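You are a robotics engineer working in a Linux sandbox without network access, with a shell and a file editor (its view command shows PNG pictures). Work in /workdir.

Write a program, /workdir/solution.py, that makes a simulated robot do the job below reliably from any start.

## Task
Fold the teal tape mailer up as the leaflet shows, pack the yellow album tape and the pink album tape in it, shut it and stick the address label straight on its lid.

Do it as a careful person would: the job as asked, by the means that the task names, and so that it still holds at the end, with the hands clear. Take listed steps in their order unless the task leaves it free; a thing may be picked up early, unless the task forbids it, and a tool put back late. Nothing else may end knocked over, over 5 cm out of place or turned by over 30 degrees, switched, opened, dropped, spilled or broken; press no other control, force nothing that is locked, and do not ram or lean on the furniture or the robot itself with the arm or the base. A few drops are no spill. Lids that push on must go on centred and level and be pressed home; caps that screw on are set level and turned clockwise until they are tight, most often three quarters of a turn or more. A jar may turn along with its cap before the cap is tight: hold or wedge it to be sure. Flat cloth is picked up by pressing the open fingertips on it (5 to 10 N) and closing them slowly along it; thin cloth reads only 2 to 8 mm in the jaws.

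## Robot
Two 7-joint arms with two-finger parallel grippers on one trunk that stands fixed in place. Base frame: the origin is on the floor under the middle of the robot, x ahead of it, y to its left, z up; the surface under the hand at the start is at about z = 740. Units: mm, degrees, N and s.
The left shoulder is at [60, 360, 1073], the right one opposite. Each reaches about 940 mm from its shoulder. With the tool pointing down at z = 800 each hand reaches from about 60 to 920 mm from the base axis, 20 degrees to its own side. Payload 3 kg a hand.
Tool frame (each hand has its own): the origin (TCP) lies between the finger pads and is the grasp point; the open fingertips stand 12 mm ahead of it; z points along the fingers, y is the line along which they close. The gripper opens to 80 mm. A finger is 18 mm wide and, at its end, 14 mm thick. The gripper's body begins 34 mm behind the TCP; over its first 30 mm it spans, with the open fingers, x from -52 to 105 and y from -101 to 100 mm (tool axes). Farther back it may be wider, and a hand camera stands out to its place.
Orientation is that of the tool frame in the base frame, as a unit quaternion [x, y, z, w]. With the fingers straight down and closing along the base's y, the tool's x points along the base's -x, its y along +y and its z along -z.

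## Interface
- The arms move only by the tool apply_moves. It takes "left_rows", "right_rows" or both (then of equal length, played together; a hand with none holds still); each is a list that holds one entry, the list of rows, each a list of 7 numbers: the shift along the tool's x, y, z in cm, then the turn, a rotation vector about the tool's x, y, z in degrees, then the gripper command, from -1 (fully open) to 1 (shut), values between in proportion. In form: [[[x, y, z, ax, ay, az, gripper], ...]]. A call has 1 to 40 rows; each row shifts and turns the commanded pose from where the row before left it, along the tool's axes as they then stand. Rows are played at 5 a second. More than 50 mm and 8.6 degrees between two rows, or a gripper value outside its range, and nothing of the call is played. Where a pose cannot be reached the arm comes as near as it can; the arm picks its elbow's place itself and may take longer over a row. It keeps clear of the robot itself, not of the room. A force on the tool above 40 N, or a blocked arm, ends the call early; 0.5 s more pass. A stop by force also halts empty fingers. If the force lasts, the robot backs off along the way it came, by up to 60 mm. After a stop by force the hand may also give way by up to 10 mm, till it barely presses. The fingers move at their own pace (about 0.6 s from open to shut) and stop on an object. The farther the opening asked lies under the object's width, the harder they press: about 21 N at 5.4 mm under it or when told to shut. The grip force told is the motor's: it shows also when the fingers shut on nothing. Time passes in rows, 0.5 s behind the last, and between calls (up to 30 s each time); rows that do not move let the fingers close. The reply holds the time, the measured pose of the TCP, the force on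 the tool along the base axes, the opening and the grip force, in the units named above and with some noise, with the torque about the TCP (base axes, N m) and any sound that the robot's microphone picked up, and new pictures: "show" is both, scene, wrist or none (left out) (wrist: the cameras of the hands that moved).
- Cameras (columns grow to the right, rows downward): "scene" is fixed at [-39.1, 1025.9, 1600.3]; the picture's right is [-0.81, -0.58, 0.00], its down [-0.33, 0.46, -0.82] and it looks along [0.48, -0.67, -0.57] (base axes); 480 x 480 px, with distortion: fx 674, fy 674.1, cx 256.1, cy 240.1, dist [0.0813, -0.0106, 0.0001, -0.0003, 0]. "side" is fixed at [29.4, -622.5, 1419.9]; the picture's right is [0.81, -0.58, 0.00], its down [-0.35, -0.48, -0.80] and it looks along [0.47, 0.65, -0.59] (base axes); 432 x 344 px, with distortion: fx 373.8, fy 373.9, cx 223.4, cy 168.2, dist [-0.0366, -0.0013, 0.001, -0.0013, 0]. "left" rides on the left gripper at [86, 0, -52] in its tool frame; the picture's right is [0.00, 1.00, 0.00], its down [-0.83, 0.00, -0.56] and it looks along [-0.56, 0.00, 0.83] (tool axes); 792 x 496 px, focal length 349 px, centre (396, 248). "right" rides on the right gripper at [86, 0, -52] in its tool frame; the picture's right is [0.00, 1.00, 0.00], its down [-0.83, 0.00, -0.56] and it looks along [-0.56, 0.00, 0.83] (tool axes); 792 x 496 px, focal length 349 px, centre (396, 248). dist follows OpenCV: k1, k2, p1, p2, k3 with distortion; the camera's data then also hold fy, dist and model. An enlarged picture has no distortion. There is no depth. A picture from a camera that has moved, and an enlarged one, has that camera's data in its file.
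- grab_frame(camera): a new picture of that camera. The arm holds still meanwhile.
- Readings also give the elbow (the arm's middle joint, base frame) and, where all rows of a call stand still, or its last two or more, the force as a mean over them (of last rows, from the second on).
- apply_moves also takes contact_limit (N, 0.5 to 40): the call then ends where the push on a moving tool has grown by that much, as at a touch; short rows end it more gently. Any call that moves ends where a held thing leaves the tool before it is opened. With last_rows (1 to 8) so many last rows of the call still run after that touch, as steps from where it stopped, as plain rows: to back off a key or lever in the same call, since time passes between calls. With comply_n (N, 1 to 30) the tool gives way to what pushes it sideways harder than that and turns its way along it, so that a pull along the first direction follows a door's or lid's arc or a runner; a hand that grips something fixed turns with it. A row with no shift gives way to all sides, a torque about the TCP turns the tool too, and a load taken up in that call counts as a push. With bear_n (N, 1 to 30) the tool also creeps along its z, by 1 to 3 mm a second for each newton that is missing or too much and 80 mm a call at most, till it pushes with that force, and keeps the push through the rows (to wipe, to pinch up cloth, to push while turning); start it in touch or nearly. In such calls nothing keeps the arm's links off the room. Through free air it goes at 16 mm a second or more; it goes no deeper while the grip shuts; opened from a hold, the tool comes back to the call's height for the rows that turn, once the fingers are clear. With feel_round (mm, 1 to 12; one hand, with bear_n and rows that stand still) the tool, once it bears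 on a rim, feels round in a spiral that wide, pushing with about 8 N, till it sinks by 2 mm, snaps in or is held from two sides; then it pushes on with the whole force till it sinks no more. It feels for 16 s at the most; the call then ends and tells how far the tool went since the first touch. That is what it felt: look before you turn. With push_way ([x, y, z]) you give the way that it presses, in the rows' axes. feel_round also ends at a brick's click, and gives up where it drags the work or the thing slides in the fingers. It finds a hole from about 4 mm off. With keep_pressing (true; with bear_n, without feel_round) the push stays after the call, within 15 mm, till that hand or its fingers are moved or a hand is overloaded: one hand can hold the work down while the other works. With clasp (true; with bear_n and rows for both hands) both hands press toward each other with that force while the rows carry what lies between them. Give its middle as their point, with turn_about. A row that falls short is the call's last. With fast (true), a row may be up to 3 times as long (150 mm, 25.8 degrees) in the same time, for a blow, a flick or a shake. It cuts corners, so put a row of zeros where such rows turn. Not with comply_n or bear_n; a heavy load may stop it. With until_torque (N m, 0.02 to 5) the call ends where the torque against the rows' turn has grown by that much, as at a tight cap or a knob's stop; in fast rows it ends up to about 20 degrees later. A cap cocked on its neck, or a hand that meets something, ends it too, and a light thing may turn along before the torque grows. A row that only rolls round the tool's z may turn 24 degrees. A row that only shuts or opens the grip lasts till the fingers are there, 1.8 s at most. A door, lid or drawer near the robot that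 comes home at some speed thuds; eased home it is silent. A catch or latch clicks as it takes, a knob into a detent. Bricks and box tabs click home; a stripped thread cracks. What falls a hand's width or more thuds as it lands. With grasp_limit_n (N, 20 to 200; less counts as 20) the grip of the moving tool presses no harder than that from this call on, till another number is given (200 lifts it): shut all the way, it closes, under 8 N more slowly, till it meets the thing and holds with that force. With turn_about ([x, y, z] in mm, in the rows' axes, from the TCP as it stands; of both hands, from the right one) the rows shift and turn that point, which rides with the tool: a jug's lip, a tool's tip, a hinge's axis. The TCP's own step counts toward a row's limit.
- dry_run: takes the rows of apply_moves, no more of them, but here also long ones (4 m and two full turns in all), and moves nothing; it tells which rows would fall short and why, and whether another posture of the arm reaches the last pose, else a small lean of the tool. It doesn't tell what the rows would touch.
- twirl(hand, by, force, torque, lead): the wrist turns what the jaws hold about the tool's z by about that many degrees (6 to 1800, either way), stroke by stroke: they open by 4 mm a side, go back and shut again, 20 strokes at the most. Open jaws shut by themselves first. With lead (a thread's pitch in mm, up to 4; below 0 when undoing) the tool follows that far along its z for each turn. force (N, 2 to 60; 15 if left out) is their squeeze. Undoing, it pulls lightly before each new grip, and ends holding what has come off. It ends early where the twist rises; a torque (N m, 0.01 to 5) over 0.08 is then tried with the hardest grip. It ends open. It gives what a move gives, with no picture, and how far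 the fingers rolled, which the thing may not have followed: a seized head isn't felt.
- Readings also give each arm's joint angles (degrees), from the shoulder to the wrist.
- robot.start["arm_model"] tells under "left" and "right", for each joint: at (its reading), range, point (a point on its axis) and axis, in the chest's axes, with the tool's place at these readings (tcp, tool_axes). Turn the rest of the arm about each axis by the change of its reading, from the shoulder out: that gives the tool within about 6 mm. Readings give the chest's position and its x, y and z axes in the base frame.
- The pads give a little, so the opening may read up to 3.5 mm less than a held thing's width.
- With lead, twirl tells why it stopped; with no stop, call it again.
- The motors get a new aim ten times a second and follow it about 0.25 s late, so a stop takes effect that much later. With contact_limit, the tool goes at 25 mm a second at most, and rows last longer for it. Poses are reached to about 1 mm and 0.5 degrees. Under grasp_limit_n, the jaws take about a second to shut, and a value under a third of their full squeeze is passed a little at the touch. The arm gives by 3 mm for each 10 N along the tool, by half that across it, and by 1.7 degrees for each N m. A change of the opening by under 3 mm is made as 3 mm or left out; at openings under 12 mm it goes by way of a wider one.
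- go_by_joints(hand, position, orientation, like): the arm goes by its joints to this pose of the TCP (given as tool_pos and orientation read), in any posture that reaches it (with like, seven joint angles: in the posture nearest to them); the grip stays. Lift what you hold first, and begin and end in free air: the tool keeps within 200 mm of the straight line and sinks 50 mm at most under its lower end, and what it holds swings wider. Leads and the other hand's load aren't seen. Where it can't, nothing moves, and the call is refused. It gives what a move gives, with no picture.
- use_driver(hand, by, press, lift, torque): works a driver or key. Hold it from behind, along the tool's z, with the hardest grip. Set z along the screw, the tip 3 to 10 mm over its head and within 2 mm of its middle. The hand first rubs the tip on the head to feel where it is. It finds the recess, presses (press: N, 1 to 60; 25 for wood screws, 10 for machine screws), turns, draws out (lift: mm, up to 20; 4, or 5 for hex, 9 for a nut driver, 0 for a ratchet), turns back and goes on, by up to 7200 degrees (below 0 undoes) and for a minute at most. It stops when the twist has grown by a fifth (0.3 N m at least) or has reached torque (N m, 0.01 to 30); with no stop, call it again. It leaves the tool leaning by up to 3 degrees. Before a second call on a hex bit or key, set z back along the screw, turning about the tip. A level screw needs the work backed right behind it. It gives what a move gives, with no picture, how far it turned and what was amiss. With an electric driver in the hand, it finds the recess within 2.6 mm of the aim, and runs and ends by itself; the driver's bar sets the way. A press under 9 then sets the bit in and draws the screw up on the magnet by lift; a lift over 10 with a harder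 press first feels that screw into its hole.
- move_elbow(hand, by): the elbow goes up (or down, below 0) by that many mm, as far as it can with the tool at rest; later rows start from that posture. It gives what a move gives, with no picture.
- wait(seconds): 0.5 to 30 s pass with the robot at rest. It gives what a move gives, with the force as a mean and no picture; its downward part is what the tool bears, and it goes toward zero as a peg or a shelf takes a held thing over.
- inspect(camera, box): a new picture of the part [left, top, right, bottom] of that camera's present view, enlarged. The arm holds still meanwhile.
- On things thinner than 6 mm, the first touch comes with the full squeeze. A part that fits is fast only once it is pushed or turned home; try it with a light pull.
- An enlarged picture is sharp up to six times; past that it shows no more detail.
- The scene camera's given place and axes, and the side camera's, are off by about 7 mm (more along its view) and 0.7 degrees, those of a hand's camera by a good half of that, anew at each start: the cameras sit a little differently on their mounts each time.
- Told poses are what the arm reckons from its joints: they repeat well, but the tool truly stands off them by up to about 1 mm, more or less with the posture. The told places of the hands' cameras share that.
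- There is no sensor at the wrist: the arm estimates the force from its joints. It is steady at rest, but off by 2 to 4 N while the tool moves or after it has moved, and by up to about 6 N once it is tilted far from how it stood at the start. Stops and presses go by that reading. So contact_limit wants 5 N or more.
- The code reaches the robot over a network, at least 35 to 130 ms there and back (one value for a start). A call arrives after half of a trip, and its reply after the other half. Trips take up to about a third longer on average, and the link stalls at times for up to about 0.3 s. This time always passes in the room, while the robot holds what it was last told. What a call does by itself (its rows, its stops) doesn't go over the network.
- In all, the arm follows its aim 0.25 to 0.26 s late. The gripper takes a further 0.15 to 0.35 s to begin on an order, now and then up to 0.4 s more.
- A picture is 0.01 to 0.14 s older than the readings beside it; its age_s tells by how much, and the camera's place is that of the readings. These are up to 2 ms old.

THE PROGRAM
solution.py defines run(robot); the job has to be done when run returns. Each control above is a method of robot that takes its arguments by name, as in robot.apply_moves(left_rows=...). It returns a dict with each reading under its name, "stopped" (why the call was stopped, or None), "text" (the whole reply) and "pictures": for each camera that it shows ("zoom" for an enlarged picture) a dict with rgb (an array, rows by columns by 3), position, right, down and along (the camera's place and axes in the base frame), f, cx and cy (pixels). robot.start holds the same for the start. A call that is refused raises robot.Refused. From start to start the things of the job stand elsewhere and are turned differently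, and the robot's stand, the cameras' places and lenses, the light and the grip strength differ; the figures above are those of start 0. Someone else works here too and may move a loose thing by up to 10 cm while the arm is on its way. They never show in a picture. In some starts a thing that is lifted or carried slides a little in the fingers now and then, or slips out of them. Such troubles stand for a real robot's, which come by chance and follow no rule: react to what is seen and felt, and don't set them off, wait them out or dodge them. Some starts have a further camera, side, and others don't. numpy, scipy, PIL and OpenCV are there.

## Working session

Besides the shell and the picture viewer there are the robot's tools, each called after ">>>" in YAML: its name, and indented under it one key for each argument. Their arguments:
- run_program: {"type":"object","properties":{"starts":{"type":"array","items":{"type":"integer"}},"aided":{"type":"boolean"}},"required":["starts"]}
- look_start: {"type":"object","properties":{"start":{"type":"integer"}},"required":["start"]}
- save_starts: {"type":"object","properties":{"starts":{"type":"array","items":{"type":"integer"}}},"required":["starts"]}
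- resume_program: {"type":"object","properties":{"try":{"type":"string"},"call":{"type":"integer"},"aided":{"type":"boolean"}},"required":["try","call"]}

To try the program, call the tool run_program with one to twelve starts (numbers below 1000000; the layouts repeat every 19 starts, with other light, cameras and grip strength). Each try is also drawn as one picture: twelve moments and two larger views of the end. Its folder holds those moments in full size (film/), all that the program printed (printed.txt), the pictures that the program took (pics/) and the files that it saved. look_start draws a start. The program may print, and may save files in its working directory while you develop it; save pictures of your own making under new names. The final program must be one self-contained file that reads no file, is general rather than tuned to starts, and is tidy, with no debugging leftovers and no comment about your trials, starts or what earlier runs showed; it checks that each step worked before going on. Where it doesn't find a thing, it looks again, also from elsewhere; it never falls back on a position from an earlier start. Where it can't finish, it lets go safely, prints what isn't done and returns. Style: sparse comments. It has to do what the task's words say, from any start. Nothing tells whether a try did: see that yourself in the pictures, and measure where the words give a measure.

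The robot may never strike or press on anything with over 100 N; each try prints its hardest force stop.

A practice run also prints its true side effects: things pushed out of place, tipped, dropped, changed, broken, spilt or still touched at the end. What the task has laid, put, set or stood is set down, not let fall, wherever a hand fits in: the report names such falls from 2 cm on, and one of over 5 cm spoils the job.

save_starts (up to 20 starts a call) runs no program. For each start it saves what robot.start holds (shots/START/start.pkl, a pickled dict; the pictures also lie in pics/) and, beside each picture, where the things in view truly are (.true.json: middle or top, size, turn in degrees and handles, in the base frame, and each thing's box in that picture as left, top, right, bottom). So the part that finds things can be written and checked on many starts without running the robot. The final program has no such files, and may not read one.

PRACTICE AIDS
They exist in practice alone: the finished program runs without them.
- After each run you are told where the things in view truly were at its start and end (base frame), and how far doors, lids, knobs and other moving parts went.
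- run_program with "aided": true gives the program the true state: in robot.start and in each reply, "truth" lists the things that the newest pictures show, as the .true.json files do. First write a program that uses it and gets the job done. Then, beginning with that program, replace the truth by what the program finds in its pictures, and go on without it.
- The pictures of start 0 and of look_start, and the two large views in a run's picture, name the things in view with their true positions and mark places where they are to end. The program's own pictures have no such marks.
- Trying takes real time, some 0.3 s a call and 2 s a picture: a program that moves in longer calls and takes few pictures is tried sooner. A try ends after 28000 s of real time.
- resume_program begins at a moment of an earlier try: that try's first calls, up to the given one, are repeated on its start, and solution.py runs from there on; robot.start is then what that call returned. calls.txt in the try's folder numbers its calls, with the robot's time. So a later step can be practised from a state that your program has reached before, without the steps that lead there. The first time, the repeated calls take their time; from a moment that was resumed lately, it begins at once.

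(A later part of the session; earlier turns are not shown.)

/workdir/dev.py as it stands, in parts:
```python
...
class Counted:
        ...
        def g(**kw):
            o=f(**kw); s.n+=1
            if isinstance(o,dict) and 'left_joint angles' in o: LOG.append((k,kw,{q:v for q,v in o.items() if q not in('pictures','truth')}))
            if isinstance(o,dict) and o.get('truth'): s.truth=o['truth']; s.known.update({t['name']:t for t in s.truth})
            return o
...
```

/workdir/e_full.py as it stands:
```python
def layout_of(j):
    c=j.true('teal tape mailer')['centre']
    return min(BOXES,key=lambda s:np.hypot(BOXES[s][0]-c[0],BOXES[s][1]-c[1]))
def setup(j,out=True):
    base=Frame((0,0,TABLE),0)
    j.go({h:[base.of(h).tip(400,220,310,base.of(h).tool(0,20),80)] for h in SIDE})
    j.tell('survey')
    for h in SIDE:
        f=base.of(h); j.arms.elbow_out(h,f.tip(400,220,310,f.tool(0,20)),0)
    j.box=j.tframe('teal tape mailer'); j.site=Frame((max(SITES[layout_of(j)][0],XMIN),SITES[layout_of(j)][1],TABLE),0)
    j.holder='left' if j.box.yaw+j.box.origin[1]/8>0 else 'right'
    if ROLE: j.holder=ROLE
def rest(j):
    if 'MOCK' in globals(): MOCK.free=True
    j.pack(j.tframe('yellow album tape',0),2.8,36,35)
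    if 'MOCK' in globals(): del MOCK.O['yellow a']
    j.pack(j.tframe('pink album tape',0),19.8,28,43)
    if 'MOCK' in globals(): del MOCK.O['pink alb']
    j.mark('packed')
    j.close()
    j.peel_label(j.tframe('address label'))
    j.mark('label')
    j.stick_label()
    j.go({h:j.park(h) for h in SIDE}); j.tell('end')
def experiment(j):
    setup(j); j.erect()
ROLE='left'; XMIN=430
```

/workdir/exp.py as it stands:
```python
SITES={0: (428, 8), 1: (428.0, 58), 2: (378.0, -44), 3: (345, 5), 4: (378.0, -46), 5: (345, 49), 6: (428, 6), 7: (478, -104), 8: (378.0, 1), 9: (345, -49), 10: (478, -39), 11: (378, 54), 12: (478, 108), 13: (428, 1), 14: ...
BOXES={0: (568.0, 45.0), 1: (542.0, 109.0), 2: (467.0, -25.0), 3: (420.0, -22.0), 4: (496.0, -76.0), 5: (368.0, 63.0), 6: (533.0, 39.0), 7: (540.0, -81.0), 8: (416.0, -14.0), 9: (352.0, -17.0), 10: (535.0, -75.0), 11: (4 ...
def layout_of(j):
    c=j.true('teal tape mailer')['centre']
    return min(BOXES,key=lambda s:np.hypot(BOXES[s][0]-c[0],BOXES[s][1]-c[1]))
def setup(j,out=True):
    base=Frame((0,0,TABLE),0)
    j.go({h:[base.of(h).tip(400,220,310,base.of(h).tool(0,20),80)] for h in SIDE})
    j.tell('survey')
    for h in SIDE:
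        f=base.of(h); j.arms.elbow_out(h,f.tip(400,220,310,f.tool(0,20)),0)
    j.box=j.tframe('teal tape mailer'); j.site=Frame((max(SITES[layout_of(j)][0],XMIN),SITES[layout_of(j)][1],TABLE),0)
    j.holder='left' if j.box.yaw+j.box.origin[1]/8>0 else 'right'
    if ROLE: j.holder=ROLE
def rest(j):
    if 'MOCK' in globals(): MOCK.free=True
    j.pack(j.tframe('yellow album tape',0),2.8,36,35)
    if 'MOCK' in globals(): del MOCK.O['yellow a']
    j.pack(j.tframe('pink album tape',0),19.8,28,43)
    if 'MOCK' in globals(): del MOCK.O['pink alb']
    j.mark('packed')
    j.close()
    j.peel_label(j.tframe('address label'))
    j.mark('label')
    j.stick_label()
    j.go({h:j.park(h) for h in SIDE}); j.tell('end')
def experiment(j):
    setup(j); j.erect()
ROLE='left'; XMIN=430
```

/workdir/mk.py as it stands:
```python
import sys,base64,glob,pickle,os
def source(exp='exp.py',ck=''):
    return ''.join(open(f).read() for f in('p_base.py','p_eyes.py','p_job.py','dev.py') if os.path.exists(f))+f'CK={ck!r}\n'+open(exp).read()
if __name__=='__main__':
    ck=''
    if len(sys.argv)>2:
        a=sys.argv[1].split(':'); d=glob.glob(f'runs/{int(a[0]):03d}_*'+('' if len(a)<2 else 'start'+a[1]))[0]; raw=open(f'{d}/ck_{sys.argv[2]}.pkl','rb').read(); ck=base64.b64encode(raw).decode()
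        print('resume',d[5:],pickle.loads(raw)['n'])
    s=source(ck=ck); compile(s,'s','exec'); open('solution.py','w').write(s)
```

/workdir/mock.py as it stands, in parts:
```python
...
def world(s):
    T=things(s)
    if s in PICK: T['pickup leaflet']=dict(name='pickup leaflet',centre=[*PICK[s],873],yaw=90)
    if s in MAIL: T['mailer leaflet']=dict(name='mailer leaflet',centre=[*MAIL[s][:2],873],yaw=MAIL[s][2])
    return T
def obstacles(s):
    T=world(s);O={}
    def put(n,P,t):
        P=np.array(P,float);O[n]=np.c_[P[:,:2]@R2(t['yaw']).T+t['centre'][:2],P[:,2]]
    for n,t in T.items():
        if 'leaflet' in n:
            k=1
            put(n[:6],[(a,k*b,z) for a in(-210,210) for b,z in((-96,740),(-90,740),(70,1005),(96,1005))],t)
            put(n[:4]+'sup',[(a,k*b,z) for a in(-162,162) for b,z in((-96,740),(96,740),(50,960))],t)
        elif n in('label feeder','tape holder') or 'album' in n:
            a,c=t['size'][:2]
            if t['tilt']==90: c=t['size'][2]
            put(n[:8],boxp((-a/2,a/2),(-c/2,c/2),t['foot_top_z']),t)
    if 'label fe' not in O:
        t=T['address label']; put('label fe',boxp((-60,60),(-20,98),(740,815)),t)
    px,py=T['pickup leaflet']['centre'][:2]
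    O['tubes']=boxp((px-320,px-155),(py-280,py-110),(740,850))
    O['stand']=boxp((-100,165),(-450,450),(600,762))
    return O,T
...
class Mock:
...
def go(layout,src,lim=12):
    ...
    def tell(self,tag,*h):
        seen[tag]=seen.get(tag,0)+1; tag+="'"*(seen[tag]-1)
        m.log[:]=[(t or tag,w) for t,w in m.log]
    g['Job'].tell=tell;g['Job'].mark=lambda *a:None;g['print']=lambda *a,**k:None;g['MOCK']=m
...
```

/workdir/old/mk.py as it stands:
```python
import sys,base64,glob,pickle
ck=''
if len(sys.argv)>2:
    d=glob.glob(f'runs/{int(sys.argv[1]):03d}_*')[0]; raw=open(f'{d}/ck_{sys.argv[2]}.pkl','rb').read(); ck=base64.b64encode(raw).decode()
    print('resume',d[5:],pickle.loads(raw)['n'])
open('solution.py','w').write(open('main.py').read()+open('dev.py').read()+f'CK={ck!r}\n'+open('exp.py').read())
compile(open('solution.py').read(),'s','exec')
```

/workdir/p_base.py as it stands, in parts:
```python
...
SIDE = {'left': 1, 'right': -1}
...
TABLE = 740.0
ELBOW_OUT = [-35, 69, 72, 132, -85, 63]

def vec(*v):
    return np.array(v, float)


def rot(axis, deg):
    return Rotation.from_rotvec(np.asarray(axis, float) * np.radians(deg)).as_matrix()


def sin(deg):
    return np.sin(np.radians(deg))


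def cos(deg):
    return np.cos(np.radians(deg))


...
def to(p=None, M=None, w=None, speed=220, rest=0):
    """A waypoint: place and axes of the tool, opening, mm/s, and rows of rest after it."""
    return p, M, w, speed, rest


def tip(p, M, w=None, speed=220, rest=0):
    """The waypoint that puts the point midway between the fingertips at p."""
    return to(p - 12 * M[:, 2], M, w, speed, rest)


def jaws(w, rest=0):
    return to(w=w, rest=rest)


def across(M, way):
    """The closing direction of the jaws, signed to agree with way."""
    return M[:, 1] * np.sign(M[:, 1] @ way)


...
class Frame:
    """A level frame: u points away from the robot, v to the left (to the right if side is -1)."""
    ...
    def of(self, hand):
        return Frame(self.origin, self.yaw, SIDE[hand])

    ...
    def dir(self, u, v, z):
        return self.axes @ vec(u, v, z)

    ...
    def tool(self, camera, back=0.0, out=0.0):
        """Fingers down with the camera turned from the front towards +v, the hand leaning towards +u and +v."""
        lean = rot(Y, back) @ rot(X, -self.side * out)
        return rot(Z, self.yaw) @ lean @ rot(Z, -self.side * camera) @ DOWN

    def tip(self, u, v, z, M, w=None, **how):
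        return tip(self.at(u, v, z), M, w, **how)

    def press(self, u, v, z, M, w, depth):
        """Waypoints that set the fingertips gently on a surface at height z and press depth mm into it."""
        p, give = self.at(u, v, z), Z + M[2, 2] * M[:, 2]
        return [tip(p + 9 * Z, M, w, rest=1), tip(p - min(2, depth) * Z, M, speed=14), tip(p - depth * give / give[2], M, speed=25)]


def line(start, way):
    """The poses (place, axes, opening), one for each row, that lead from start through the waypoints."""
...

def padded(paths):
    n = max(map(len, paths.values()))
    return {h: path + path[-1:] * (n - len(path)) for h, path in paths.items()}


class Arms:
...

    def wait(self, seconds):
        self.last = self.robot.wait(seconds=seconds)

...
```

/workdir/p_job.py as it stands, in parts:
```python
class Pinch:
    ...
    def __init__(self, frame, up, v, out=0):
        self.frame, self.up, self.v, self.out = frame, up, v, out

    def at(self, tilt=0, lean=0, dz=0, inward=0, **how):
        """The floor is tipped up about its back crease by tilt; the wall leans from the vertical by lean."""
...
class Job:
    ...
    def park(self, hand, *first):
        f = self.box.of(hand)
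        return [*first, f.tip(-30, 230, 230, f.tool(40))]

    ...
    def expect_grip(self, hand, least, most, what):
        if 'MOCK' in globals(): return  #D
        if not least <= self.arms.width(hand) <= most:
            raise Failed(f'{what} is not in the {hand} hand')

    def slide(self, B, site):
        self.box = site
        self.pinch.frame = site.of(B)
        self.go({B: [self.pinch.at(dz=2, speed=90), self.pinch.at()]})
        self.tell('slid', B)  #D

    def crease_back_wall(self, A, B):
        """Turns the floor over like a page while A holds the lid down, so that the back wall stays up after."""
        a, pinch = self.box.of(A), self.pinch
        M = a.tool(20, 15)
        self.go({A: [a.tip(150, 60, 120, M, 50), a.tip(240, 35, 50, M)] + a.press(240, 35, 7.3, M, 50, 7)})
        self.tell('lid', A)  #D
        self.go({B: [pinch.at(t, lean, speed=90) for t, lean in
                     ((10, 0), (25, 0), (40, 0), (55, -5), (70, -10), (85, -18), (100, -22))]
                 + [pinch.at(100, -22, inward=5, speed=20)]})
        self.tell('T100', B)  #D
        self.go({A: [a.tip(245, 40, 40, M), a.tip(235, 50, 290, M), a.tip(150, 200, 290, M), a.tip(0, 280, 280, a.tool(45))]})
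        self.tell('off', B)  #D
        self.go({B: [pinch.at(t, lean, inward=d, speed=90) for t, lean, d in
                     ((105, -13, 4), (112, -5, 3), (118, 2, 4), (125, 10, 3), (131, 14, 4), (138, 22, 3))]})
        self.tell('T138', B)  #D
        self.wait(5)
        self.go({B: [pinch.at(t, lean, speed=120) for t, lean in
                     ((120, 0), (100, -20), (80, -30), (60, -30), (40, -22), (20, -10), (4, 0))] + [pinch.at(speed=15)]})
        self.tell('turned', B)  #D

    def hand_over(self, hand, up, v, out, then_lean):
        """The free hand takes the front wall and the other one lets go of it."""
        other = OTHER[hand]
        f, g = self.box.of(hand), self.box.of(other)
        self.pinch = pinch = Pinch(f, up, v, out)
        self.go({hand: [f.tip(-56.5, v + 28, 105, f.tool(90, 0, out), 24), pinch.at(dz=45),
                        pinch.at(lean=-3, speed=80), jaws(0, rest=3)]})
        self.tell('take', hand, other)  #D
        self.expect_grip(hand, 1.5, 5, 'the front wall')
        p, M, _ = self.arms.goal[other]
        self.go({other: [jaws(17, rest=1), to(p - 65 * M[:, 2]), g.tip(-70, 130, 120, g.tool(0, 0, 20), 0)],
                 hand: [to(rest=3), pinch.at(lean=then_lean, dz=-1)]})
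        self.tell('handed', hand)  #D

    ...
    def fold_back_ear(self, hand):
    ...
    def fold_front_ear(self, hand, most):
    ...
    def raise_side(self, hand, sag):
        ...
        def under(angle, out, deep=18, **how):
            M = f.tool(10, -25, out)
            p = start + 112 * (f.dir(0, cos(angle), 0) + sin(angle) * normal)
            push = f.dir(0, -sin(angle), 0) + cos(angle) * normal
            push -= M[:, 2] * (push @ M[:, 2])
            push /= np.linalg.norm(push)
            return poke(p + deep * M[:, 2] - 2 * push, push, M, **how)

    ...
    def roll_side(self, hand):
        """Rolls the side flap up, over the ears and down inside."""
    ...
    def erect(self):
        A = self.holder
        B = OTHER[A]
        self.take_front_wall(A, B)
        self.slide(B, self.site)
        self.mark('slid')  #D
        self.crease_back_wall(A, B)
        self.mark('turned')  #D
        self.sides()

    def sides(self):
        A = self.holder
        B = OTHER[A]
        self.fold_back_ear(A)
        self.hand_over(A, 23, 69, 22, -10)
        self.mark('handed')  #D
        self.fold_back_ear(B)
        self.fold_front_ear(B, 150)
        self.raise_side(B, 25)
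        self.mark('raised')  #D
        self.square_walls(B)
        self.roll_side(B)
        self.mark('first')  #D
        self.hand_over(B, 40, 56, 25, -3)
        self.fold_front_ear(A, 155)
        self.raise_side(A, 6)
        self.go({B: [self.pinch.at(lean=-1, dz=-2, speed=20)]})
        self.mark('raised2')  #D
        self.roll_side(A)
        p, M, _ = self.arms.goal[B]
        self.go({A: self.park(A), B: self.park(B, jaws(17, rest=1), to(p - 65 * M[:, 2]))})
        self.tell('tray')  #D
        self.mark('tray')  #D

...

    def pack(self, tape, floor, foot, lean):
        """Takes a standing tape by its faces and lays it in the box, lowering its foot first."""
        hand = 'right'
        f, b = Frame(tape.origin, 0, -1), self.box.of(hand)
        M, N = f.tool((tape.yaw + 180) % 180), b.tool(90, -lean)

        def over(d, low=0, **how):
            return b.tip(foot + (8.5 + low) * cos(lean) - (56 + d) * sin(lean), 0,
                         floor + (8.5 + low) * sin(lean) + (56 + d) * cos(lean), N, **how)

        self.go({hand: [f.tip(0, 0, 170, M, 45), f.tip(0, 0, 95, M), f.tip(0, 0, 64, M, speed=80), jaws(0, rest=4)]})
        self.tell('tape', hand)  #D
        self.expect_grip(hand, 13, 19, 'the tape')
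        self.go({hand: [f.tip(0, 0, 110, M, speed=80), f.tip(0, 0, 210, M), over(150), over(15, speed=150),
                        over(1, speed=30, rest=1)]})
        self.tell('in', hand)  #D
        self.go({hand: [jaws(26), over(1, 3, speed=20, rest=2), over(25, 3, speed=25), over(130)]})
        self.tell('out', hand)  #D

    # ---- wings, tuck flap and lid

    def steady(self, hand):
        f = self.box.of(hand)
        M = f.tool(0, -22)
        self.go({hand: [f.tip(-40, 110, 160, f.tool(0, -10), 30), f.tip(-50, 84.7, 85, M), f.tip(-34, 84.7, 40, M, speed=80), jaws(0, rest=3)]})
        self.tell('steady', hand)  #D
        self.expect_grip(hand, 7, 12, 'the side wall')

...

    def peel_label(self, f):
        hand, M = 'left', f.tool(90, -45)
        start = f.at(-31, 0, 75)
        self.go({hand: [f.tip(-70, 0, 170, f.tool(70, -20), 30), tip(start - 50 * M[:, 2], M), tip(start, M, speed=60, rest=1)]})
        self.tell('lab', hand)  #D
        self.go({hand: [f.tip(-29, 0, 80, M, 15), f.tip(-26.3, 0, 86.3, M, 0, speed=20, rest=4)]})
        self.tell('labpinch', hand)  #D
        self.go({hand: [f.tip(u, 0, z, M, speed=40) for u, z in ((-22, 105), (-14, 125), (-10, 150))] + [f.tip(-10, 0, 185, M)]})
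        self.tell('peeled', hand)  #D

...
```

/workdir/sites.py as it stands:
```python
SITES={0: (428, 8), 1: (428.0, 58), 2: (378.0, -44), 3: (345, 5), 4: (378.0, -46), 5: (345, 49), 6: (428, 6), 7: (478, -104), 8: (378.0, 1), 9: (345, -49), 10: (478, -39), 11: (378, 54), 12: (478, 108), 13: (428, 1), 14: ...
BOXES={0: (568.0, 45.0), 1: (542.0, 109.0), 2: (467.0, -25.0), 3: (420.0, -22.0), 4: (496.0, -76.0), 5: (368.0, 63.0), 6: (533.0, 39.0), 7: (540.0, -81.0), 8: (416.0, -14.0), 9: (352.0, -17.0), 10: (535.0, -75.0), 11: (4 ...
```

```bash
cd /workdir && python3 - <<'E'
j=open('p_job.py').read()
a=j.index("    def slide(");b=j.index("    def crease_back_wall(")
j=j[:a]+'''    def site(self, worker=None):
        """Where the box is folded: on the table, in the free lane, and not too near the working hand's shoulder."""
        x = max(self.edge + 72, min(440, self.edge + 165))
        if worker:
            x = max(x, 195 + np.sqrt(max(247 ** 2 - (160 - SIDE[worker] * self.lane) ** 2, 0)))
        return Frame((x, self.lane, TABLE), 0)

    def slide(self, hand, site):
        """The hand on the front wall draws the box to this site."""
        if np.linalg.norm(site.origin - self.box.origin) + abs(site.yaw - self.box.yaw) > 1:
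            self.go({hand: [self.pinch.at(dz=2)]})
            self.box, self.pinch.frame = site, site.of(hand)
            self.go({hand: [self.pinch.at(dz=2, speed=90), self.pinch.at()]})
            self.tell('slid', hand)  #D

'''+j[b:]
j=j.replace("""        M = a.tool(20, 15)
        self.go({A: [a.tip(150, 60, 120, M, 50), a.tip(240, 35, 50, M)] + a.press(240, 35, 7.3, M, 50, 7)})""","""        M = a.tool(10, 10)
        self.go({A: [a.tip(150, 60, 120, M, 50), a.tip(210, 35, 50, M)] + a.press(210, 35, 7.3, M, 50, 7)})""")
j=j.replace("a.tip(245, 40, 40, M), a.tip(235, 50, 290, M), a.tip(150, 200, 290, M), a.tip(0, 280, 280, a.tool(45))","a.tip(215, 40, 40, M), a.tip(215, 60, 290, M), a.tip(150, 200, 290, M), a.tip(10, 260, 280, a.tool(45))")
j=j.replace("self.slide(B, self.site)","self.slide(B, self.site())")
j=j.replace("g.tip(-70, 130, 120, g.tool(0, 0, 20), 0)","g.tip(-30, 130, 120, g.tool(0, 0, 20), 0)")
j=j.replace("M = f.tool(10, -25, out)","M = f.tool(10, -23, out)")
j=j.replace("""        self.fold_back_ear(B)
        self.fold_front_ear(B, 150)""","""        self.fold_back_ear(B)
        self.slide(A, self.site(B))
        self.fold_front_ear(B, 150)""")
j=j.replace("""        self.fold_front_ear(A, 155)
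""","""        self.slide(B, self.site(A))
        self.fold_front_ear(A, 155)
""")
j=j.replace("""        self.roll_side(A)
        p, M""","""        self.roll_side(A)
        self.go({A: self.park(A)})
        self.slide(B, self.site())
        p, M""")
j=j.replace("self.go({A: self.park(A), B: self.park(B, jaws(17","self.go({B: self.park(B, jaws(17")
j=j.replace("""        self.tell('handed', hand)  #D""","""        self.pinch.lean = then_lean
        self.tell('handed', hand)  #D""")
j=j.replace("""        self.frame, self.up, self.v, self.out = frame, up, v, out

    def at(self, tilt=0, lean=0,""","""        self.frame, self.up, self.v, self.out, self.lean = frame, up, v, out, 0

    def at(self, tilt=0, lean=0,""")
j=j.replace("""            self.go({hand: [self.pinch.at(dz=2)]})
            self.box, self.pinch.frame = site, site.of(hand)
            self.go({hand: [self.pinch.at(dz=2, speed=90), self.pinch.at()]})""","""            pinch = self.pinch
            way = [pinch.at(lean=pinch.lean, dz=2)]
            self.box, pinch.frame = site, site.of(hand)
            self.go({hand: way + [pinch.at(lean=pinch.lean, dz=2, speed=80), pinch.at(lean=pinch.lean)]})""")
j=j.replace("""        self.go({B: [self.pinch.at(lean=-1, dz=-2, speed=20)]})
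""","""        self.pinch.lean = -1
        self.go({B: [self.pinch.at(lean=-1, dz=-2, speed=20)]})
""")
open('p_job.py','w').write(j)
e=open('e_full.py').read()
a=e.index("    j.box=j.tframe");b=e.index("def rest(")
e=e[:a]+'''    j.box=j.tframe('teal tape mailer'); j.edge,j.lane=SITES[layout_of(j)]
    far={h:max(np.linalg.norm(p-vec(60,360*SIDE[h],0)[:2]) for p in (j.box.at(210,0,0)[:2],j.site().at(245,0,0)[:2])) for h in SIDE}
    j.holder='right' if far['left']>775 and far['right']<far['left'] else 'left'
    if ROLE: j.holder=ROLE
'''+e[b:]
e=e.replace("ROLE='left'; XMIN=430","ROLE=None").replace("setup(j); j.erect()","setup(j); j.erect(); rest(j)")
open('e_full.py','w').write(e)
import sys
from mock import *
exec(open('sites.py').read())
S={s:(int(world(s)['pickup leaflet']['centre'][0]-420),SITES[s][1]) for s in range(19)}
open('sites.py','w').write(f'SITES={S}\nBOXES={BOXES}\n')
E
cat sites.py e_full.py > exp.py; LIM=4 python3 mock.py exp.py | cut -c1-260
```

```text
tape' | R:tubes body [0:1 8:1 14:1]; nearR  [14:-25 15:-55]; R j4 [14 15]; reachR  [14:-17 15:-44]; R:tubes cam [15:2]
bent | arms body-body [19x 0]
lab | nearL  [15x 0:-71]; L j4 [10x 0:3]; reachL  [9x 3:-77]; L j2 [15 16]
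labpinch | nearL  [13x 0:-26]; reachL  [5:-62 15:-159 16:-30]; L j3 [5 15]; L j5 [8:1 14:0]; L j4 [16]
peeled | nearL  [13x 0:-28]; reachL  [5:-131 15:-247 16:-35]; L j3 [5 15]; L j5 [8:1 14:1]; L j4 [9 16]
laid | nearL  [14x 0:-27]; R:pickup cam [2 4 8 11 17]; L j4 [3 8:2 9:1 13:4 15]; R:pickup body [3 5 9 14 15 16]; reachL  [5:-93 15:-76 16:-31]; L j3 [5]; L j1 [16]
l100' | nearL  [1:-4 5:-17 11:-2 16:-19 17:-3]
tape | R:tubes body [1:2 13:1]; R:pickup cam [6]; R:pickup body [10 18:2]
away | nearL  [1:0 5:-8 11:2 16:-11 17:2]; L j4 [1:0 5 16]
end | L j4 [1:2 5:1 16:4]
l100 | nearR  [2:2 4:1 9:-17 14:-22 15:-22]
in | R:pickup body [2 10 18]; R:pickup cam [6 11:1]; nearR  [14:-12 15:-32]; R j4 [14 15]; reachR  [14:-1 15:-21]
wing | R:pickup body [11x 2:1]
steady' | reachR  [2:-6 9:-2]; R j7 [4 6:0 15]; L j7 [14:2]; nearR  [15:-17]
in' | nearR  [4:-2 14:-51 15:-89]; R:pickup body [12]; R j2 [14 15]; reachR  [14:-60 15:-128]
be | L:labelfe cam [5:1]
be1' | R:pinkalb l5p [5:1]
tilt' | nearL  [5:-10 16:-11]
hold | R:pickup l6 [6]
slid | R:pickup l6 [6]
lean | R j7 [6:0]; R j4 [14:2 15:0]; nearR  [15:-18]
off | R:pickup body [7:3]
T138 | R:pickup l6 [8:4]
tilt | nearR  [9:-10 14:-14 15:-14]
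labhold | R:pickup l6 [9]
flat | reachR  [14:-16]
steady | R j4 [14:2 15]; L j7 [14:2 15:0]; nearR  [15:-28]; reachR  [15:-19]
turned | nearR  [15:2]
be1 | L:labelfe l5p [15:2]
be' | nearR  [15:-13]; R:pinkalb l5p [16:4]
be140' | nearR  [15:-8]
tray | nearR  [15:-7]; R j4 [15:1]
out' | nearR  [15:-1]; R j4 [15:3]
closed | R j4 [15]
```

```bash
cd /workdir && cat > /tmp/l.py <<'E'
import sys;sys.path.insert(0,'/workdir')
from mock import *
exec(open('/workdir/sites.py').read())
for s in range(19):
    T=world(s);xe,lane=SITES[s];px,py=T['pickup leaflet']['centre'][:2];b=T['teal tape mailer'];o=[]
    for n in('yellow','pink'):
        t=T[n+' album tape'];a=np.radians(t['yaw']);nx=abs(np.sin(a));c=t['centre']
        o.append(f"{n[0]}({c[0]:.0f},{c[1]:.0f}) wall-{xe+324-c[0]:.0f} palm{xe+324-c[0]-101*nx-22*abs(np.cos(a)):.0f} dy{c[1]-py:.0f}")
    l=T['address label'];ya=np.radians(b['yaw']+90);p=np.array(b['centre'][:2])+210*np.array([np.cos(ya),np.sin(ya)])
    print(s,*o,'yaw',t['yaw'],'| label',l['centre'][:2],l['yaw']+90,'| far %.0f'%np.linalg.norm(p-[60,360]))
print([(n,t['centre'],t['size']) for n,t in world(0).items() if 'tube' in n or 'holder' in n or 'album' in n])
E
python3 /tmp/l.py
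```

```text
0 y(468,-349) wall-212 palm126 dy21 p(516,-400) wall-164 palm78 dy-30 yaw -136.0 | label [470.0, 382.0] 5.0 | far 786
1 y(508,-342) wall-172 palm88 dy-22 p(555,-289) wall-125 palm41 dy31 yaw -42.0 | label [562.0, 399.0] 14.0 | far 748
2 y(525,-407) wall-105 palm2 dy13 p(456,-419) wall-174 palm71 dy1 yaw 100.0 | label [462.0, 330.0] 30.0 | far 745
3 y(397,-316) wall-183 palm80 dy54 p(466,-327) wall-114 palm11 dy43 yaw -99.0 | label [374.0, 387.0] -35.0 | far 688
4 y(464,-345) wall-166 palm130 dy75 p(454,-415) wall-176 palm140 dy5 yaw 172.0 | label [415.0, 279.0] 3.0 | far 769
5 y(434,-268) wall-146 palm73 dy52 p(395,-326) wall-185 palm112 dy-6 yaw 147.0 | label [355.0, 348.0] 16.0 | far 599
6 y(592,-276) wall-88 palm33 dy94 p(568,-341) wall-112 palm57 dy29 yaw 160.0 | label [482.0, 345.0] -3.0 | far 781
7 y(592,-388) wall-138 palm94 dy82 p(576,-456) wall-154 palm110 dy14 yaw 167.0 | label [498.0, 280.0] -14.0 | far 817
8 y(494,-341) wall-136 palm59 dy29 p(452,-398) wall-178 palm101 dy-28 yaw 144.0 | label [394.0, 393.0] -3.0 | far 641
9 y(461,-409) wall-119 palm93 dy11 p(458,-339) wall-122 palm96 dy81 yaw 2.0 | label [395.0, 273.0] 0.0 | far 650
10 y(633,-379) wall-97 palm-5 dy41 p(563,-385) wall-167 palm65 dy35 yaw 94.0 | label [546.0, 353.0] -32.0 | far 772
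11 y(542,-268) wall-88 palm5 dy52 p(496,-321) wall-134 palm51 dy-1 yaw 139.0 | label [489.0, 433.0] -22.0 | far 659
12 y(571,-224) wall-159 palm56 dy46 p(637,-247) wall-93 palm-10 dy23 yaw -109.0 | label [545.0, 454.0] 8.0 | far 749
13 y(579,-417) wall-101 palm49 dy-47 p(557,-350) wall-123 palm71 dy20 yaw 18.0 | label [460.0, 348.0] -5.0 | far 684
14 y(348,-454) wall-232 palm206 dy16 p(351,-524) wall-229 palm203 dy-54 yaw -178.0 | label [405.0, 247.0] -12.0 | far 733
15 y(417,-445) wall-113 palm26 dy25 p(367,-494) wall-163 palm76 dy-24 yaw 135.0 | label [274.0, 281.0] 21.0 | far 694
16 y(433,-266) wall-147 palm44 dy54 p(364,-256) wall-216 palm113 dy64 yaw 82.0 | label [343.0, 410.0] -3.0 | far 654
17 y(452,-258) wall-178 palm113 dy62 p(484,-320) wall-146 palm81 dy0 yaw -153.0 | label [428.0, 400.0] -6.0 | far 708
18 y(592,-350) wall-88 palm-14 dy20 p(527,-325) wall-153 palm51 dy45 yaw 69.0 | label [462.0, 344.0] -22.0 | far 702
[('yellow album tape', [468.0, -349.0, 783.0], [109.0, 70.0, 17.0]), ('pink album tape', [516.0, -400.0, 783.0], [109.0, 70.0, 17.0]), ('tape holder', [492.0, -375.0, 751.0], [120.0, 125.0, 22.0])]
```

```bash
cd /workdir && python3 - <<'E'
s=open('p_base.py').read()
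s=s.replace("""def padded(paths):""","""def from_shoulder(hand, p, M):
    \"\"\"The wrist as seen from its shoulder.\"\"\"
    return p - 210 * M[:, 2] - vec(60, 360 * SIDE[hand], 1073)


def padded(paths):""")
s=s.replace("""    def wait(self, seconds):""","""    def travel(self, hand, *way):
        \"\"\"The same way through free air, bowed forward where the wrist would come too near the shoulder.\"\"\"
        bowed = []
        for p, M, gap in line(self.goal[hand], way)[:-1]:
            x, y, z = from_shoulder(hand, p, M)
            bowed.append(to(p + X * max(0, np.sqrt(max(285 ** 2 - y * y - z * z, 0)) - abs(x)), M, gap, 245))
        return bowed + [way[-1]]

    def wait(self, seconds):""")
open('p_base.py','w').write(s)
j=open('p_job.py').read()
a=j.index("    def pack(");b=j.index("    # ---- wings, tuck")
j=j[:a]+'''    def pack(self, tape, floor, foot, lean):
        """Takes a standing tape by its faces and lays it in the box, lowering its foot first."""
        hand = 'right'
        f, b = Frame(tape.origin, 0, -1), self.box.of(hand)
        M, N = f.tool((tape.yaw + 200) % 180 - 20), b.tool(90, -lean)
        above = f.tip(-np.clip(tape.origin[0] - self.edge - 170, 0, 35), 0, 150, M, speed=150)
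        gate = b.tip(min(-40, self.edge + 190 - b.origin[0]), 170, 170, b.tool(80), speed=150)

        def over(d, low=0, **how):
            return b.tip(foot + (8.5 + low) * cos(lean) - (56 + d) * sin(lean), 0,
                         floor + (8.5 + low) * sin(lean) + (56 + d) * cos(lean), N, **how)

        self.go({hand: self.arms.travel(hand, jaws(45), gate, above) + [f.tip(0, 0, 97, M, speed=100, rest=1),
                                                                        f.tip(0, 0, 64, M, speed=60), jaws(0, rest=4)]})
        self.tell('tape', hand)  #D
        self.expect_grip(hand, 13, 19, 'the tape')
        self.go({hand: [f.tip(0, 0, 95, M, speed=60), above]})
        self.go({hand: self.arms.travel(hand, gate, b.tip(-45, 40, 170, b.tool(90, -15), speed=150), over(110, speed=150))
                 + [over(15, speed=120), over(1, speed=30, rest=1)]})
        self.tell('in', hand)  #D
        self.go({hand: [jaws(26), over(1, 3, speed=20, rest=2), over(25, 3, speed=25), over(110),
                        b.tip(-45, 40, 170, b.tool(90, -15))]})
        self.tell('out', hand)  #D

'''+j[b:]
j=j.replace("""        self.slide(B, self.site())
        p, M""","""        self.slide(B, Frame((self.site().origin[0], max(self.lane + 25, -45), TABLE), 0))
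        p, M""")
a=j.index("    def peel_label(")
j=j[:a]+'''    def label_tool(self, f):
        """Jaws astride the label's first third when it is bent up, the hand leaning sideways by the skew."""
        return rot(f.dir(sin(BEND), 0, cos(BEND)), -self.skew) @ f.tool(90, BEND - 90)

    def peel_label(self, f):
        hand = 'left'

        def under(u, z, w=80, **how):
            M = self.label_tool(f)
            return tip(f.at(u, 0, z) + w / 2 * across(M, Z), M, w, **how)

        def room(skew):
            self.skew = skew
            return np.linalg.norm(from_shoulder(hand, *under(-33, 70)[:2]))

        self.skew = max(range(-55, 56, 5), key=lambda skew: min(room(skew), 295) - abs(skew) / 20)
        M = self.label_tool(f)
        if 'MOCK' not in globals(): print('skew', self.skew)  #D
        self.go({hand: self.arms.travel(hand, f.tip(0, 0, 200, f.tool(60), 80), under(-50, 130))
                 + [under(-62, 90), under(-50, 58, speed=100), under(-36, 52, speed=60, rest=1)]})
        self.tell('lab', hand)  #D
        self.go({hand: [under(u, z, speed=30) for u, z in ((-33, 70), (-28, 80), (-24, 85))] + [under(-23, 86, 12, speed=45)]})
        self.tell('labup', hand)  #D
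        self.go({hand: [under(-22, 87, 0, speed=20, rest=4)]})
        self.tell('labpinch', hand)  #D
        self.go({hand: [f.tip(u, 0, z, M, speed=40) for u, z in ((-18, 105), (-10, 125), (-6, 150))] + [f.tip(-6, 0, 185, M)]})
        self.tell('peeled', hand)  #D

    def stick_label(self):
        hand, other = 'left', 'right'
        f = Frame(self.box.at(-1, -18.5, 61.5), self.box.yaw)
        g = f.of(other)
        M, N, flat = self.label_tool(f), g.tool(170, back=38), g.tool(170)
        self.go({hand: self.arms.travel(hand, f.tip(-1, 0, 120, M, speed=150)) + [f.tip(-1, 0, 70, M, speed=80, rest=1)]})
        self.go({other: [g.tip(60, 120, 150, g.tool(130, 20), 0), g.tip(110, 40, 100, N)]})
        self.go({hand: [f.tip(u, 0, z, M, speed=30, rest=1) for u, z in ((-2, 60), (-7, 52), (-13.5, 33), (-22, 12.5))]})
        self.tell('laid', hand)  #D
        self.go({other: [g.tip(55, 0, 45, N)] + g.press(17, 0, 5.5, N, 0, 5)})
        self.tell('labhold', other)  #D
        self.go({hand: [f.tip(-14, 0, 18, M, 20, speed=14, rest=1), f.tip(-30, 0, 19, M, speed=20, rest=1),
                        f.tip(-56, 0, 30, M, speed=40), f.tip(-70, 30, 90, M), f.tip(-40, 200, 150, f.tool(70))]})
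        self.tell('away', hand)  #D
        way = [g.tip(17, 0, 25, N)]
        for u in (30, 0, -30):
            way += g.press(u, 0, 0, flat, 0, 4) + [to(rest=2), g.tip(u, 0, 12, flat, speed=60)]
        self.go({other: way + [g.tip(0, 0, 100, flat)]})
        self.tell('stuck', other)  #D

'''
open('p_job.py','w').write(j)
s=open('p_base.py').read()
s=s.replace("ELBOW_OUT =","BEND = 60\nELBOW_OUT =")
open('p_base.py','w').write(s)
e=open('e_full.py').read()
e=e.replace("far['left']>775","far['left']>790")
open('e_full.py','w').write(e)
from mock import *
print([(n,t['foot_top_z'],t['size']) for s in (13,1) for n,t in world(s).items() if 'tube' in n][:6])
E
cat sites.py e_full.py > exp.py; LIM=4 python3 mock.py exp.py | cut -c1-260
```

```text
[('power tube', [749.0, 838.0], [33.0, 33.0, 88.0]), ('preamp tube', [753.0, 808.0], [22.0, 22.0, 55.0])]
tape' | R:tubes body [0:1 8:1 14:1]; R:tubes cam [15:2]
bent | arms body-body [19x 0]; reachL  [12:-16]
labhold | arms body-blk [15x 0]; arms body-body [5 9 14 15]
away | arms body-blk [14x 0]; arms body-body [5 9 14 15 16]; nearL  [16:-26]
l100' | nearL  [1:-4 5:-17 11:-2 16:-19 17:-3]
tape | R:tubes body [1:2 13:1]
l100 | nearR  [2:2 4:1 9:-17 14:-22 15:-22]
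laid | L j6 [2 16:1]; reachL  [2:-1 16:-11]; R:pickup cam [3 5 9 14:3 15:3 16]; arms l6-l5p [4]; arms l6-body [5 9 14 15]
lab | nearL  [4:-1 8:-0 13:-6 14:2 17:-3]; L j6 [7:0]; L j4 [16:2]
be | L:labelfe cam [5:1]
be1' | R:pinkalb l5p [5:1]
tilt' | nearL  [5:-10 16:-11]; reachR  [6:-3]
steady' | R j7 [6 9:4]; reachR  [15:-10]
lean | R j7 [6:0]
off | R:pickup body [7:3]
labup | L j6 [7:0]
labpinch | L j6 [7:3]; nearL  [13:3]
T138 | R:pickup l6 [8:4]
tilt | nearR  [9:-10 14:-14 15:-14]
peeled | nearL  [13:3]; L j4 [16:2]
flat | reachR  [14:-16]
turned | nearR  [15:2]
be1 | L:labelfe l5p [15:2]
be' | nearR  [15:-13]; R:pinkalb l5p [16:4]
be140' | nearR  [15:-8]
steady | L j7 [15:0]
```

```bash
cd /workdir && for r in 066 067 068 069; do echo == $r; cut -c1-210 runs/${r}_*/printed.txt | tail -14; done
```

```text
== 066
[ck look #209]
== 067
pinch #212 t442 L(-28.4,349.4,79.6) F(0,-1,12) w5.5 box(0,0,1) y0 t0 lwt=88
    [ 1. -0. 82.] 0.0 0 [60.0, 90.0, 0.0] [75. 89.]
[ck lp #213]
z87 #214 t443 L(-27.2,349.8,86.6) F(-1,-0,2) w0.6 box(0,0,1) y0 t0 lwt=88
    [ 1.  1. 87.] 0.0 2 [60.0, 90.0, 0.0] [75. 98.]
z105 #216 t445 L(-20.2,350.3,105.1) F(-1,-1,3) w0.4 box(0,0,1) y0 t0 lwt=88
    [ 6.  0. 96.] 0.0 26 [60.0, 90.0, 0.0] [ 75. 116.]
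z125 #218 t446 L(-11.9,350.8,124.4) F(-3,-1,2) w0.4 box(0,0,1) y0 t0 lwt=88
    [  9.   0. 106.] 0.0 43 [60.0, 90.0, 0.0] [ 75. 136.]
z150 #220 t448 L(-8.1,351.9,149.8) F(-2,-1,2) w0.4 box(0,0,1) y0 t0 lwt=88
    [  9.   1. 127.] 0.0 50 [60.0, 90.0, 0.0] [ 93. 161.]
z185 #222 t450 L(-8.1,351.2,184.7) F(-1,-1,1) w0.4 box(0,0,1) y0 t0 lwt=88
    [  9.   1. 162.] 0.0 50 [60.0, 90.0, 0.0] [128. 196.]
[ck label #223]
== 068
over #224 t453 L(-4.8,-19.8,125.6) F(-1,-2,4) w0.4 box(0,0,1) y0 t0 lwt=88
    [ 15.   0. 103.] 0.0 50 [60.0, 90.0, 0.0] [ 68. 137.]
z55 #226 t454 L(-6.0,-18.9,114.5) F(-1,-1,4) w0.4 box(0,0,1) y0 t0 llw=93 lwt=88 rlw=101
    [17.  2. 95.] 0.0 43 [60.0, 90.0, 0.0] [ 64. 126.]
z32 #227 t456 L(-16.6,-19.7,91.4) F(-1,-1,3) w0.4 box(0,0,1) y0 t0 llw=93 lwt=88 rlw=101
    [13.  0. 83.] 0.0 24 [60.0, 90.0, 0.0] [ 64. 102.]
z12 #228 t458 L(-25.5,-19.4,71.9) F(-0,1,3) w0.4 box(-4,-1,1) y0 t0 llw=93 lwt=88 rlw=101
    [ 5.  0. 72.] 0.0 2 [60.0, 90.0, 0.0] [61. 83.]
FAILED stopped in row 7 (right hand): the force on the tool passed its limit at 43 N (the readings are from after the stop) (hand on the other arm); the commanded pose is now the measured one
fail #229 t459 L(-29.0,-20.9,71.5) F(-0,0,2) w0.4 R(25.8,-17.1,92.9) F(1,-2,-1) w0.0 box(-7,-2,1) y0 t0 llw=93 lwt=88 rlw=101
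== 069
    [ 2.  0. 67.] 0.0 2 [60.0, 90.0, 0.0] [61. 74.]
away #235 t468 L(-100.9,139.8,199.5) F(-0,-1,1) w20.4 rlw=101 lwt=88
    [ 1.  0. 62.] 0.0 2 [60.0, 90.0, 0.0] [60. 64.]
press #237 t472 R(29.0,-17.2,64.0) F(-1,-6,14) w0.0 rlw=101 lwt=88
p #237 t472 L(-100.7,140.2,200.0) F(0,-0,1) w20.4 rlw=101 lwt=88
    [ 1.  2. 62.] 0.0 2 [60.0, 90.0, 0.0] [60. 64.]
press #239 t476 R(-1.5,-17.3,63.0) F(-2,-4,11) w0.0 rlw=101 lwt=88
p #239 t476 L(-100.7,140.3,200.0) F(-1,0,2) w20.4 rlw=101 lwt=88
    [ 1.  2. 62.] 0.0 2 [60.0, 90.0, 0.0] [60. 64.]
press #241 t480 R(-30.7,-17.7,61.9) F(-1,-2,9) w0.0 rlw=101 lwt=88
p #241 t480 L(-100.6,140.3,199.9) F(0,-1,2) w20.4 rlw=101 lwt=88
    [ 1.  2. 62.] 0.0 2 [60.0, 90.0, 0.0] [60. 64.]
end #244 t482 L(-100.5,140.3,199.9) F(-1,0,2) w20.4 rlw=101 llw=93 lwt=88
    [ 1.  2. 62.] 0.0 2 [60.0, 90.0, 0.0] [60. 64.]
```

```bash
cd /workdir && python3 - <<'E'
j=open('p_job.py').read()
a=j.index("    def stick_label(")
j=j[:a]+'''    def stick_label(self):
        hand = 'left'
        f = Frame(self.box.at(-1, -18.5, 61.5), self.box.yaw)
        M, flat = self.label_tool(f, 45), f.tool(0)
        self.go({hand: self.arms.travel(hand, f.tip(-5, 0, 120, M, speed=150)) + [f.tip(-5, 0, 66, M, speed=80, rest=1)]})
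        self.go({hand: [f.tip(u, 0, z, M, speed=30, rest=1) for u, z in ((-6, 59), (-11, 51), (-17.5, 32), (-25, 11))]})
        self.tell('laid', hand)  #D
        self.mark('laid')  #D
        self.go({hand: [f.tip(-24, 0, 7, M, speed=10, rest=4)]})
        self.tell('labhold', hand)  #D
        self.go({hand: [f.tip(-19.3, 0, 16, M, 20, speed=14, rest=1), f.tip(-34.3, 0, 17, M, speed=20, rest=1),
                        f.tip(-60, 0, 30, M, speed=40)]})
        self.tell('away', hand)  #D
        way = self.arms.travel(hand, f.tip(-60, 0, 80, M), f.tip(0, 0, 60, flat, 0))
        for u in (30, 0, -30):
            way += f.press(u, 0, 0, flat, 0, 4) + [to(rest=2), f.tip(u, 0, 12, flat, speed=60)]
        self.go({hand: way + [f.tip(0, 0, 100, flat)]})
        self.tell('stuck', hand)  #D

'''
j=j.replace("def label_tool(self, f):","def label_tool(self, f, bend=60):").replace("sin(BEND), 0, cos(BEND)), -self.skew) @ f.tool(90, BEND - 90)","sin(bend), 0, cos(bend)), -self.skew) @ f.tool(90, bend - 90)")
j=j.replace("        if 'MOCK' not in globals(): print('skew', self.skew)  #D","        self.tell(f'skew{self.skew}')  #D")
open('p_job.py','w').write(j)
s=open('p_base.py').read().replace("BEND = 60\n","");open('p_base.py','w').write(s)
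m=open('mock.py').read().replace("(740,850)","(740,838)").replace("        m.log[:]=[(t or tag,w)","        if tag.startswith('skew'): m.log.append(('skew',{tag[4:]:(0,'')}))\n        m.log[:]=[(t or tag,w)");open('mock.py','w').write(m)
E
ONLY="skew lab labup labpinch peeled laid labhold away stuck end" LIM=4 python3 mock.py exp.py | cut -c1-260; python3 mk.py
```

```text
skew | 0  [10x 0]; 15  [3 17]; -15  [4]; -35  [5 15]; 30  [8]; -25  [9 14]; 40  [16]
stuck | L j6 [2:3]; reachL  [2:-10 7:-6]; arms l6-l5p [4]; arms l6-body [5 9 14 15]; arms l5p-body [7]
lab | nearL  [4:-1 8:-0 13:-6 14:2 17:-3]; L j6 [7:0]; L j4 [16:2]
laid | arms l6-l5p [5]; arms l5p-l5p [7]; arms l6-body [15]; L j5 [16]; reachL  [16:-23]
labup | L j6 [7:0]
labpinch | L j6 [7:3]; nearL  [13:3]
peeled | nearL  [13:3]; L j4 [16:2]
labhold | reachL  [16:-20]; L j2 [16]
away | reachL  [16:-23]; nearL  [16:-2]; L j2 [16]
```

```bash
cd /workdir && python3 - <<'E'
j=open('p_job.py').read()
j=j.replace("f.tip(-30, 230, 230, f.tool(40))","f.tip(-10, 270, 240, f.tool(40, 0, 15))")
open('p_job.py','w').write(j)
E
ONLY="tray closed steady stuck end laid" LIM=4 python3 mock.py exp.py | cut -c1-260; python3 mk.py
```

```text
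stuck | L j6 [2:3 12]; reachL  [2:-10 7:-6 12:-89]
steady' | R j7 [6 9:4]; reachR  [15:-10]
laid | L j6 [12]; L j5 [16]; reachL  [16:-23]
end | reachL  [12:-189]; L j5 [12]
tray | R j4 [15:4]
steady | L j7 [15:0]
```

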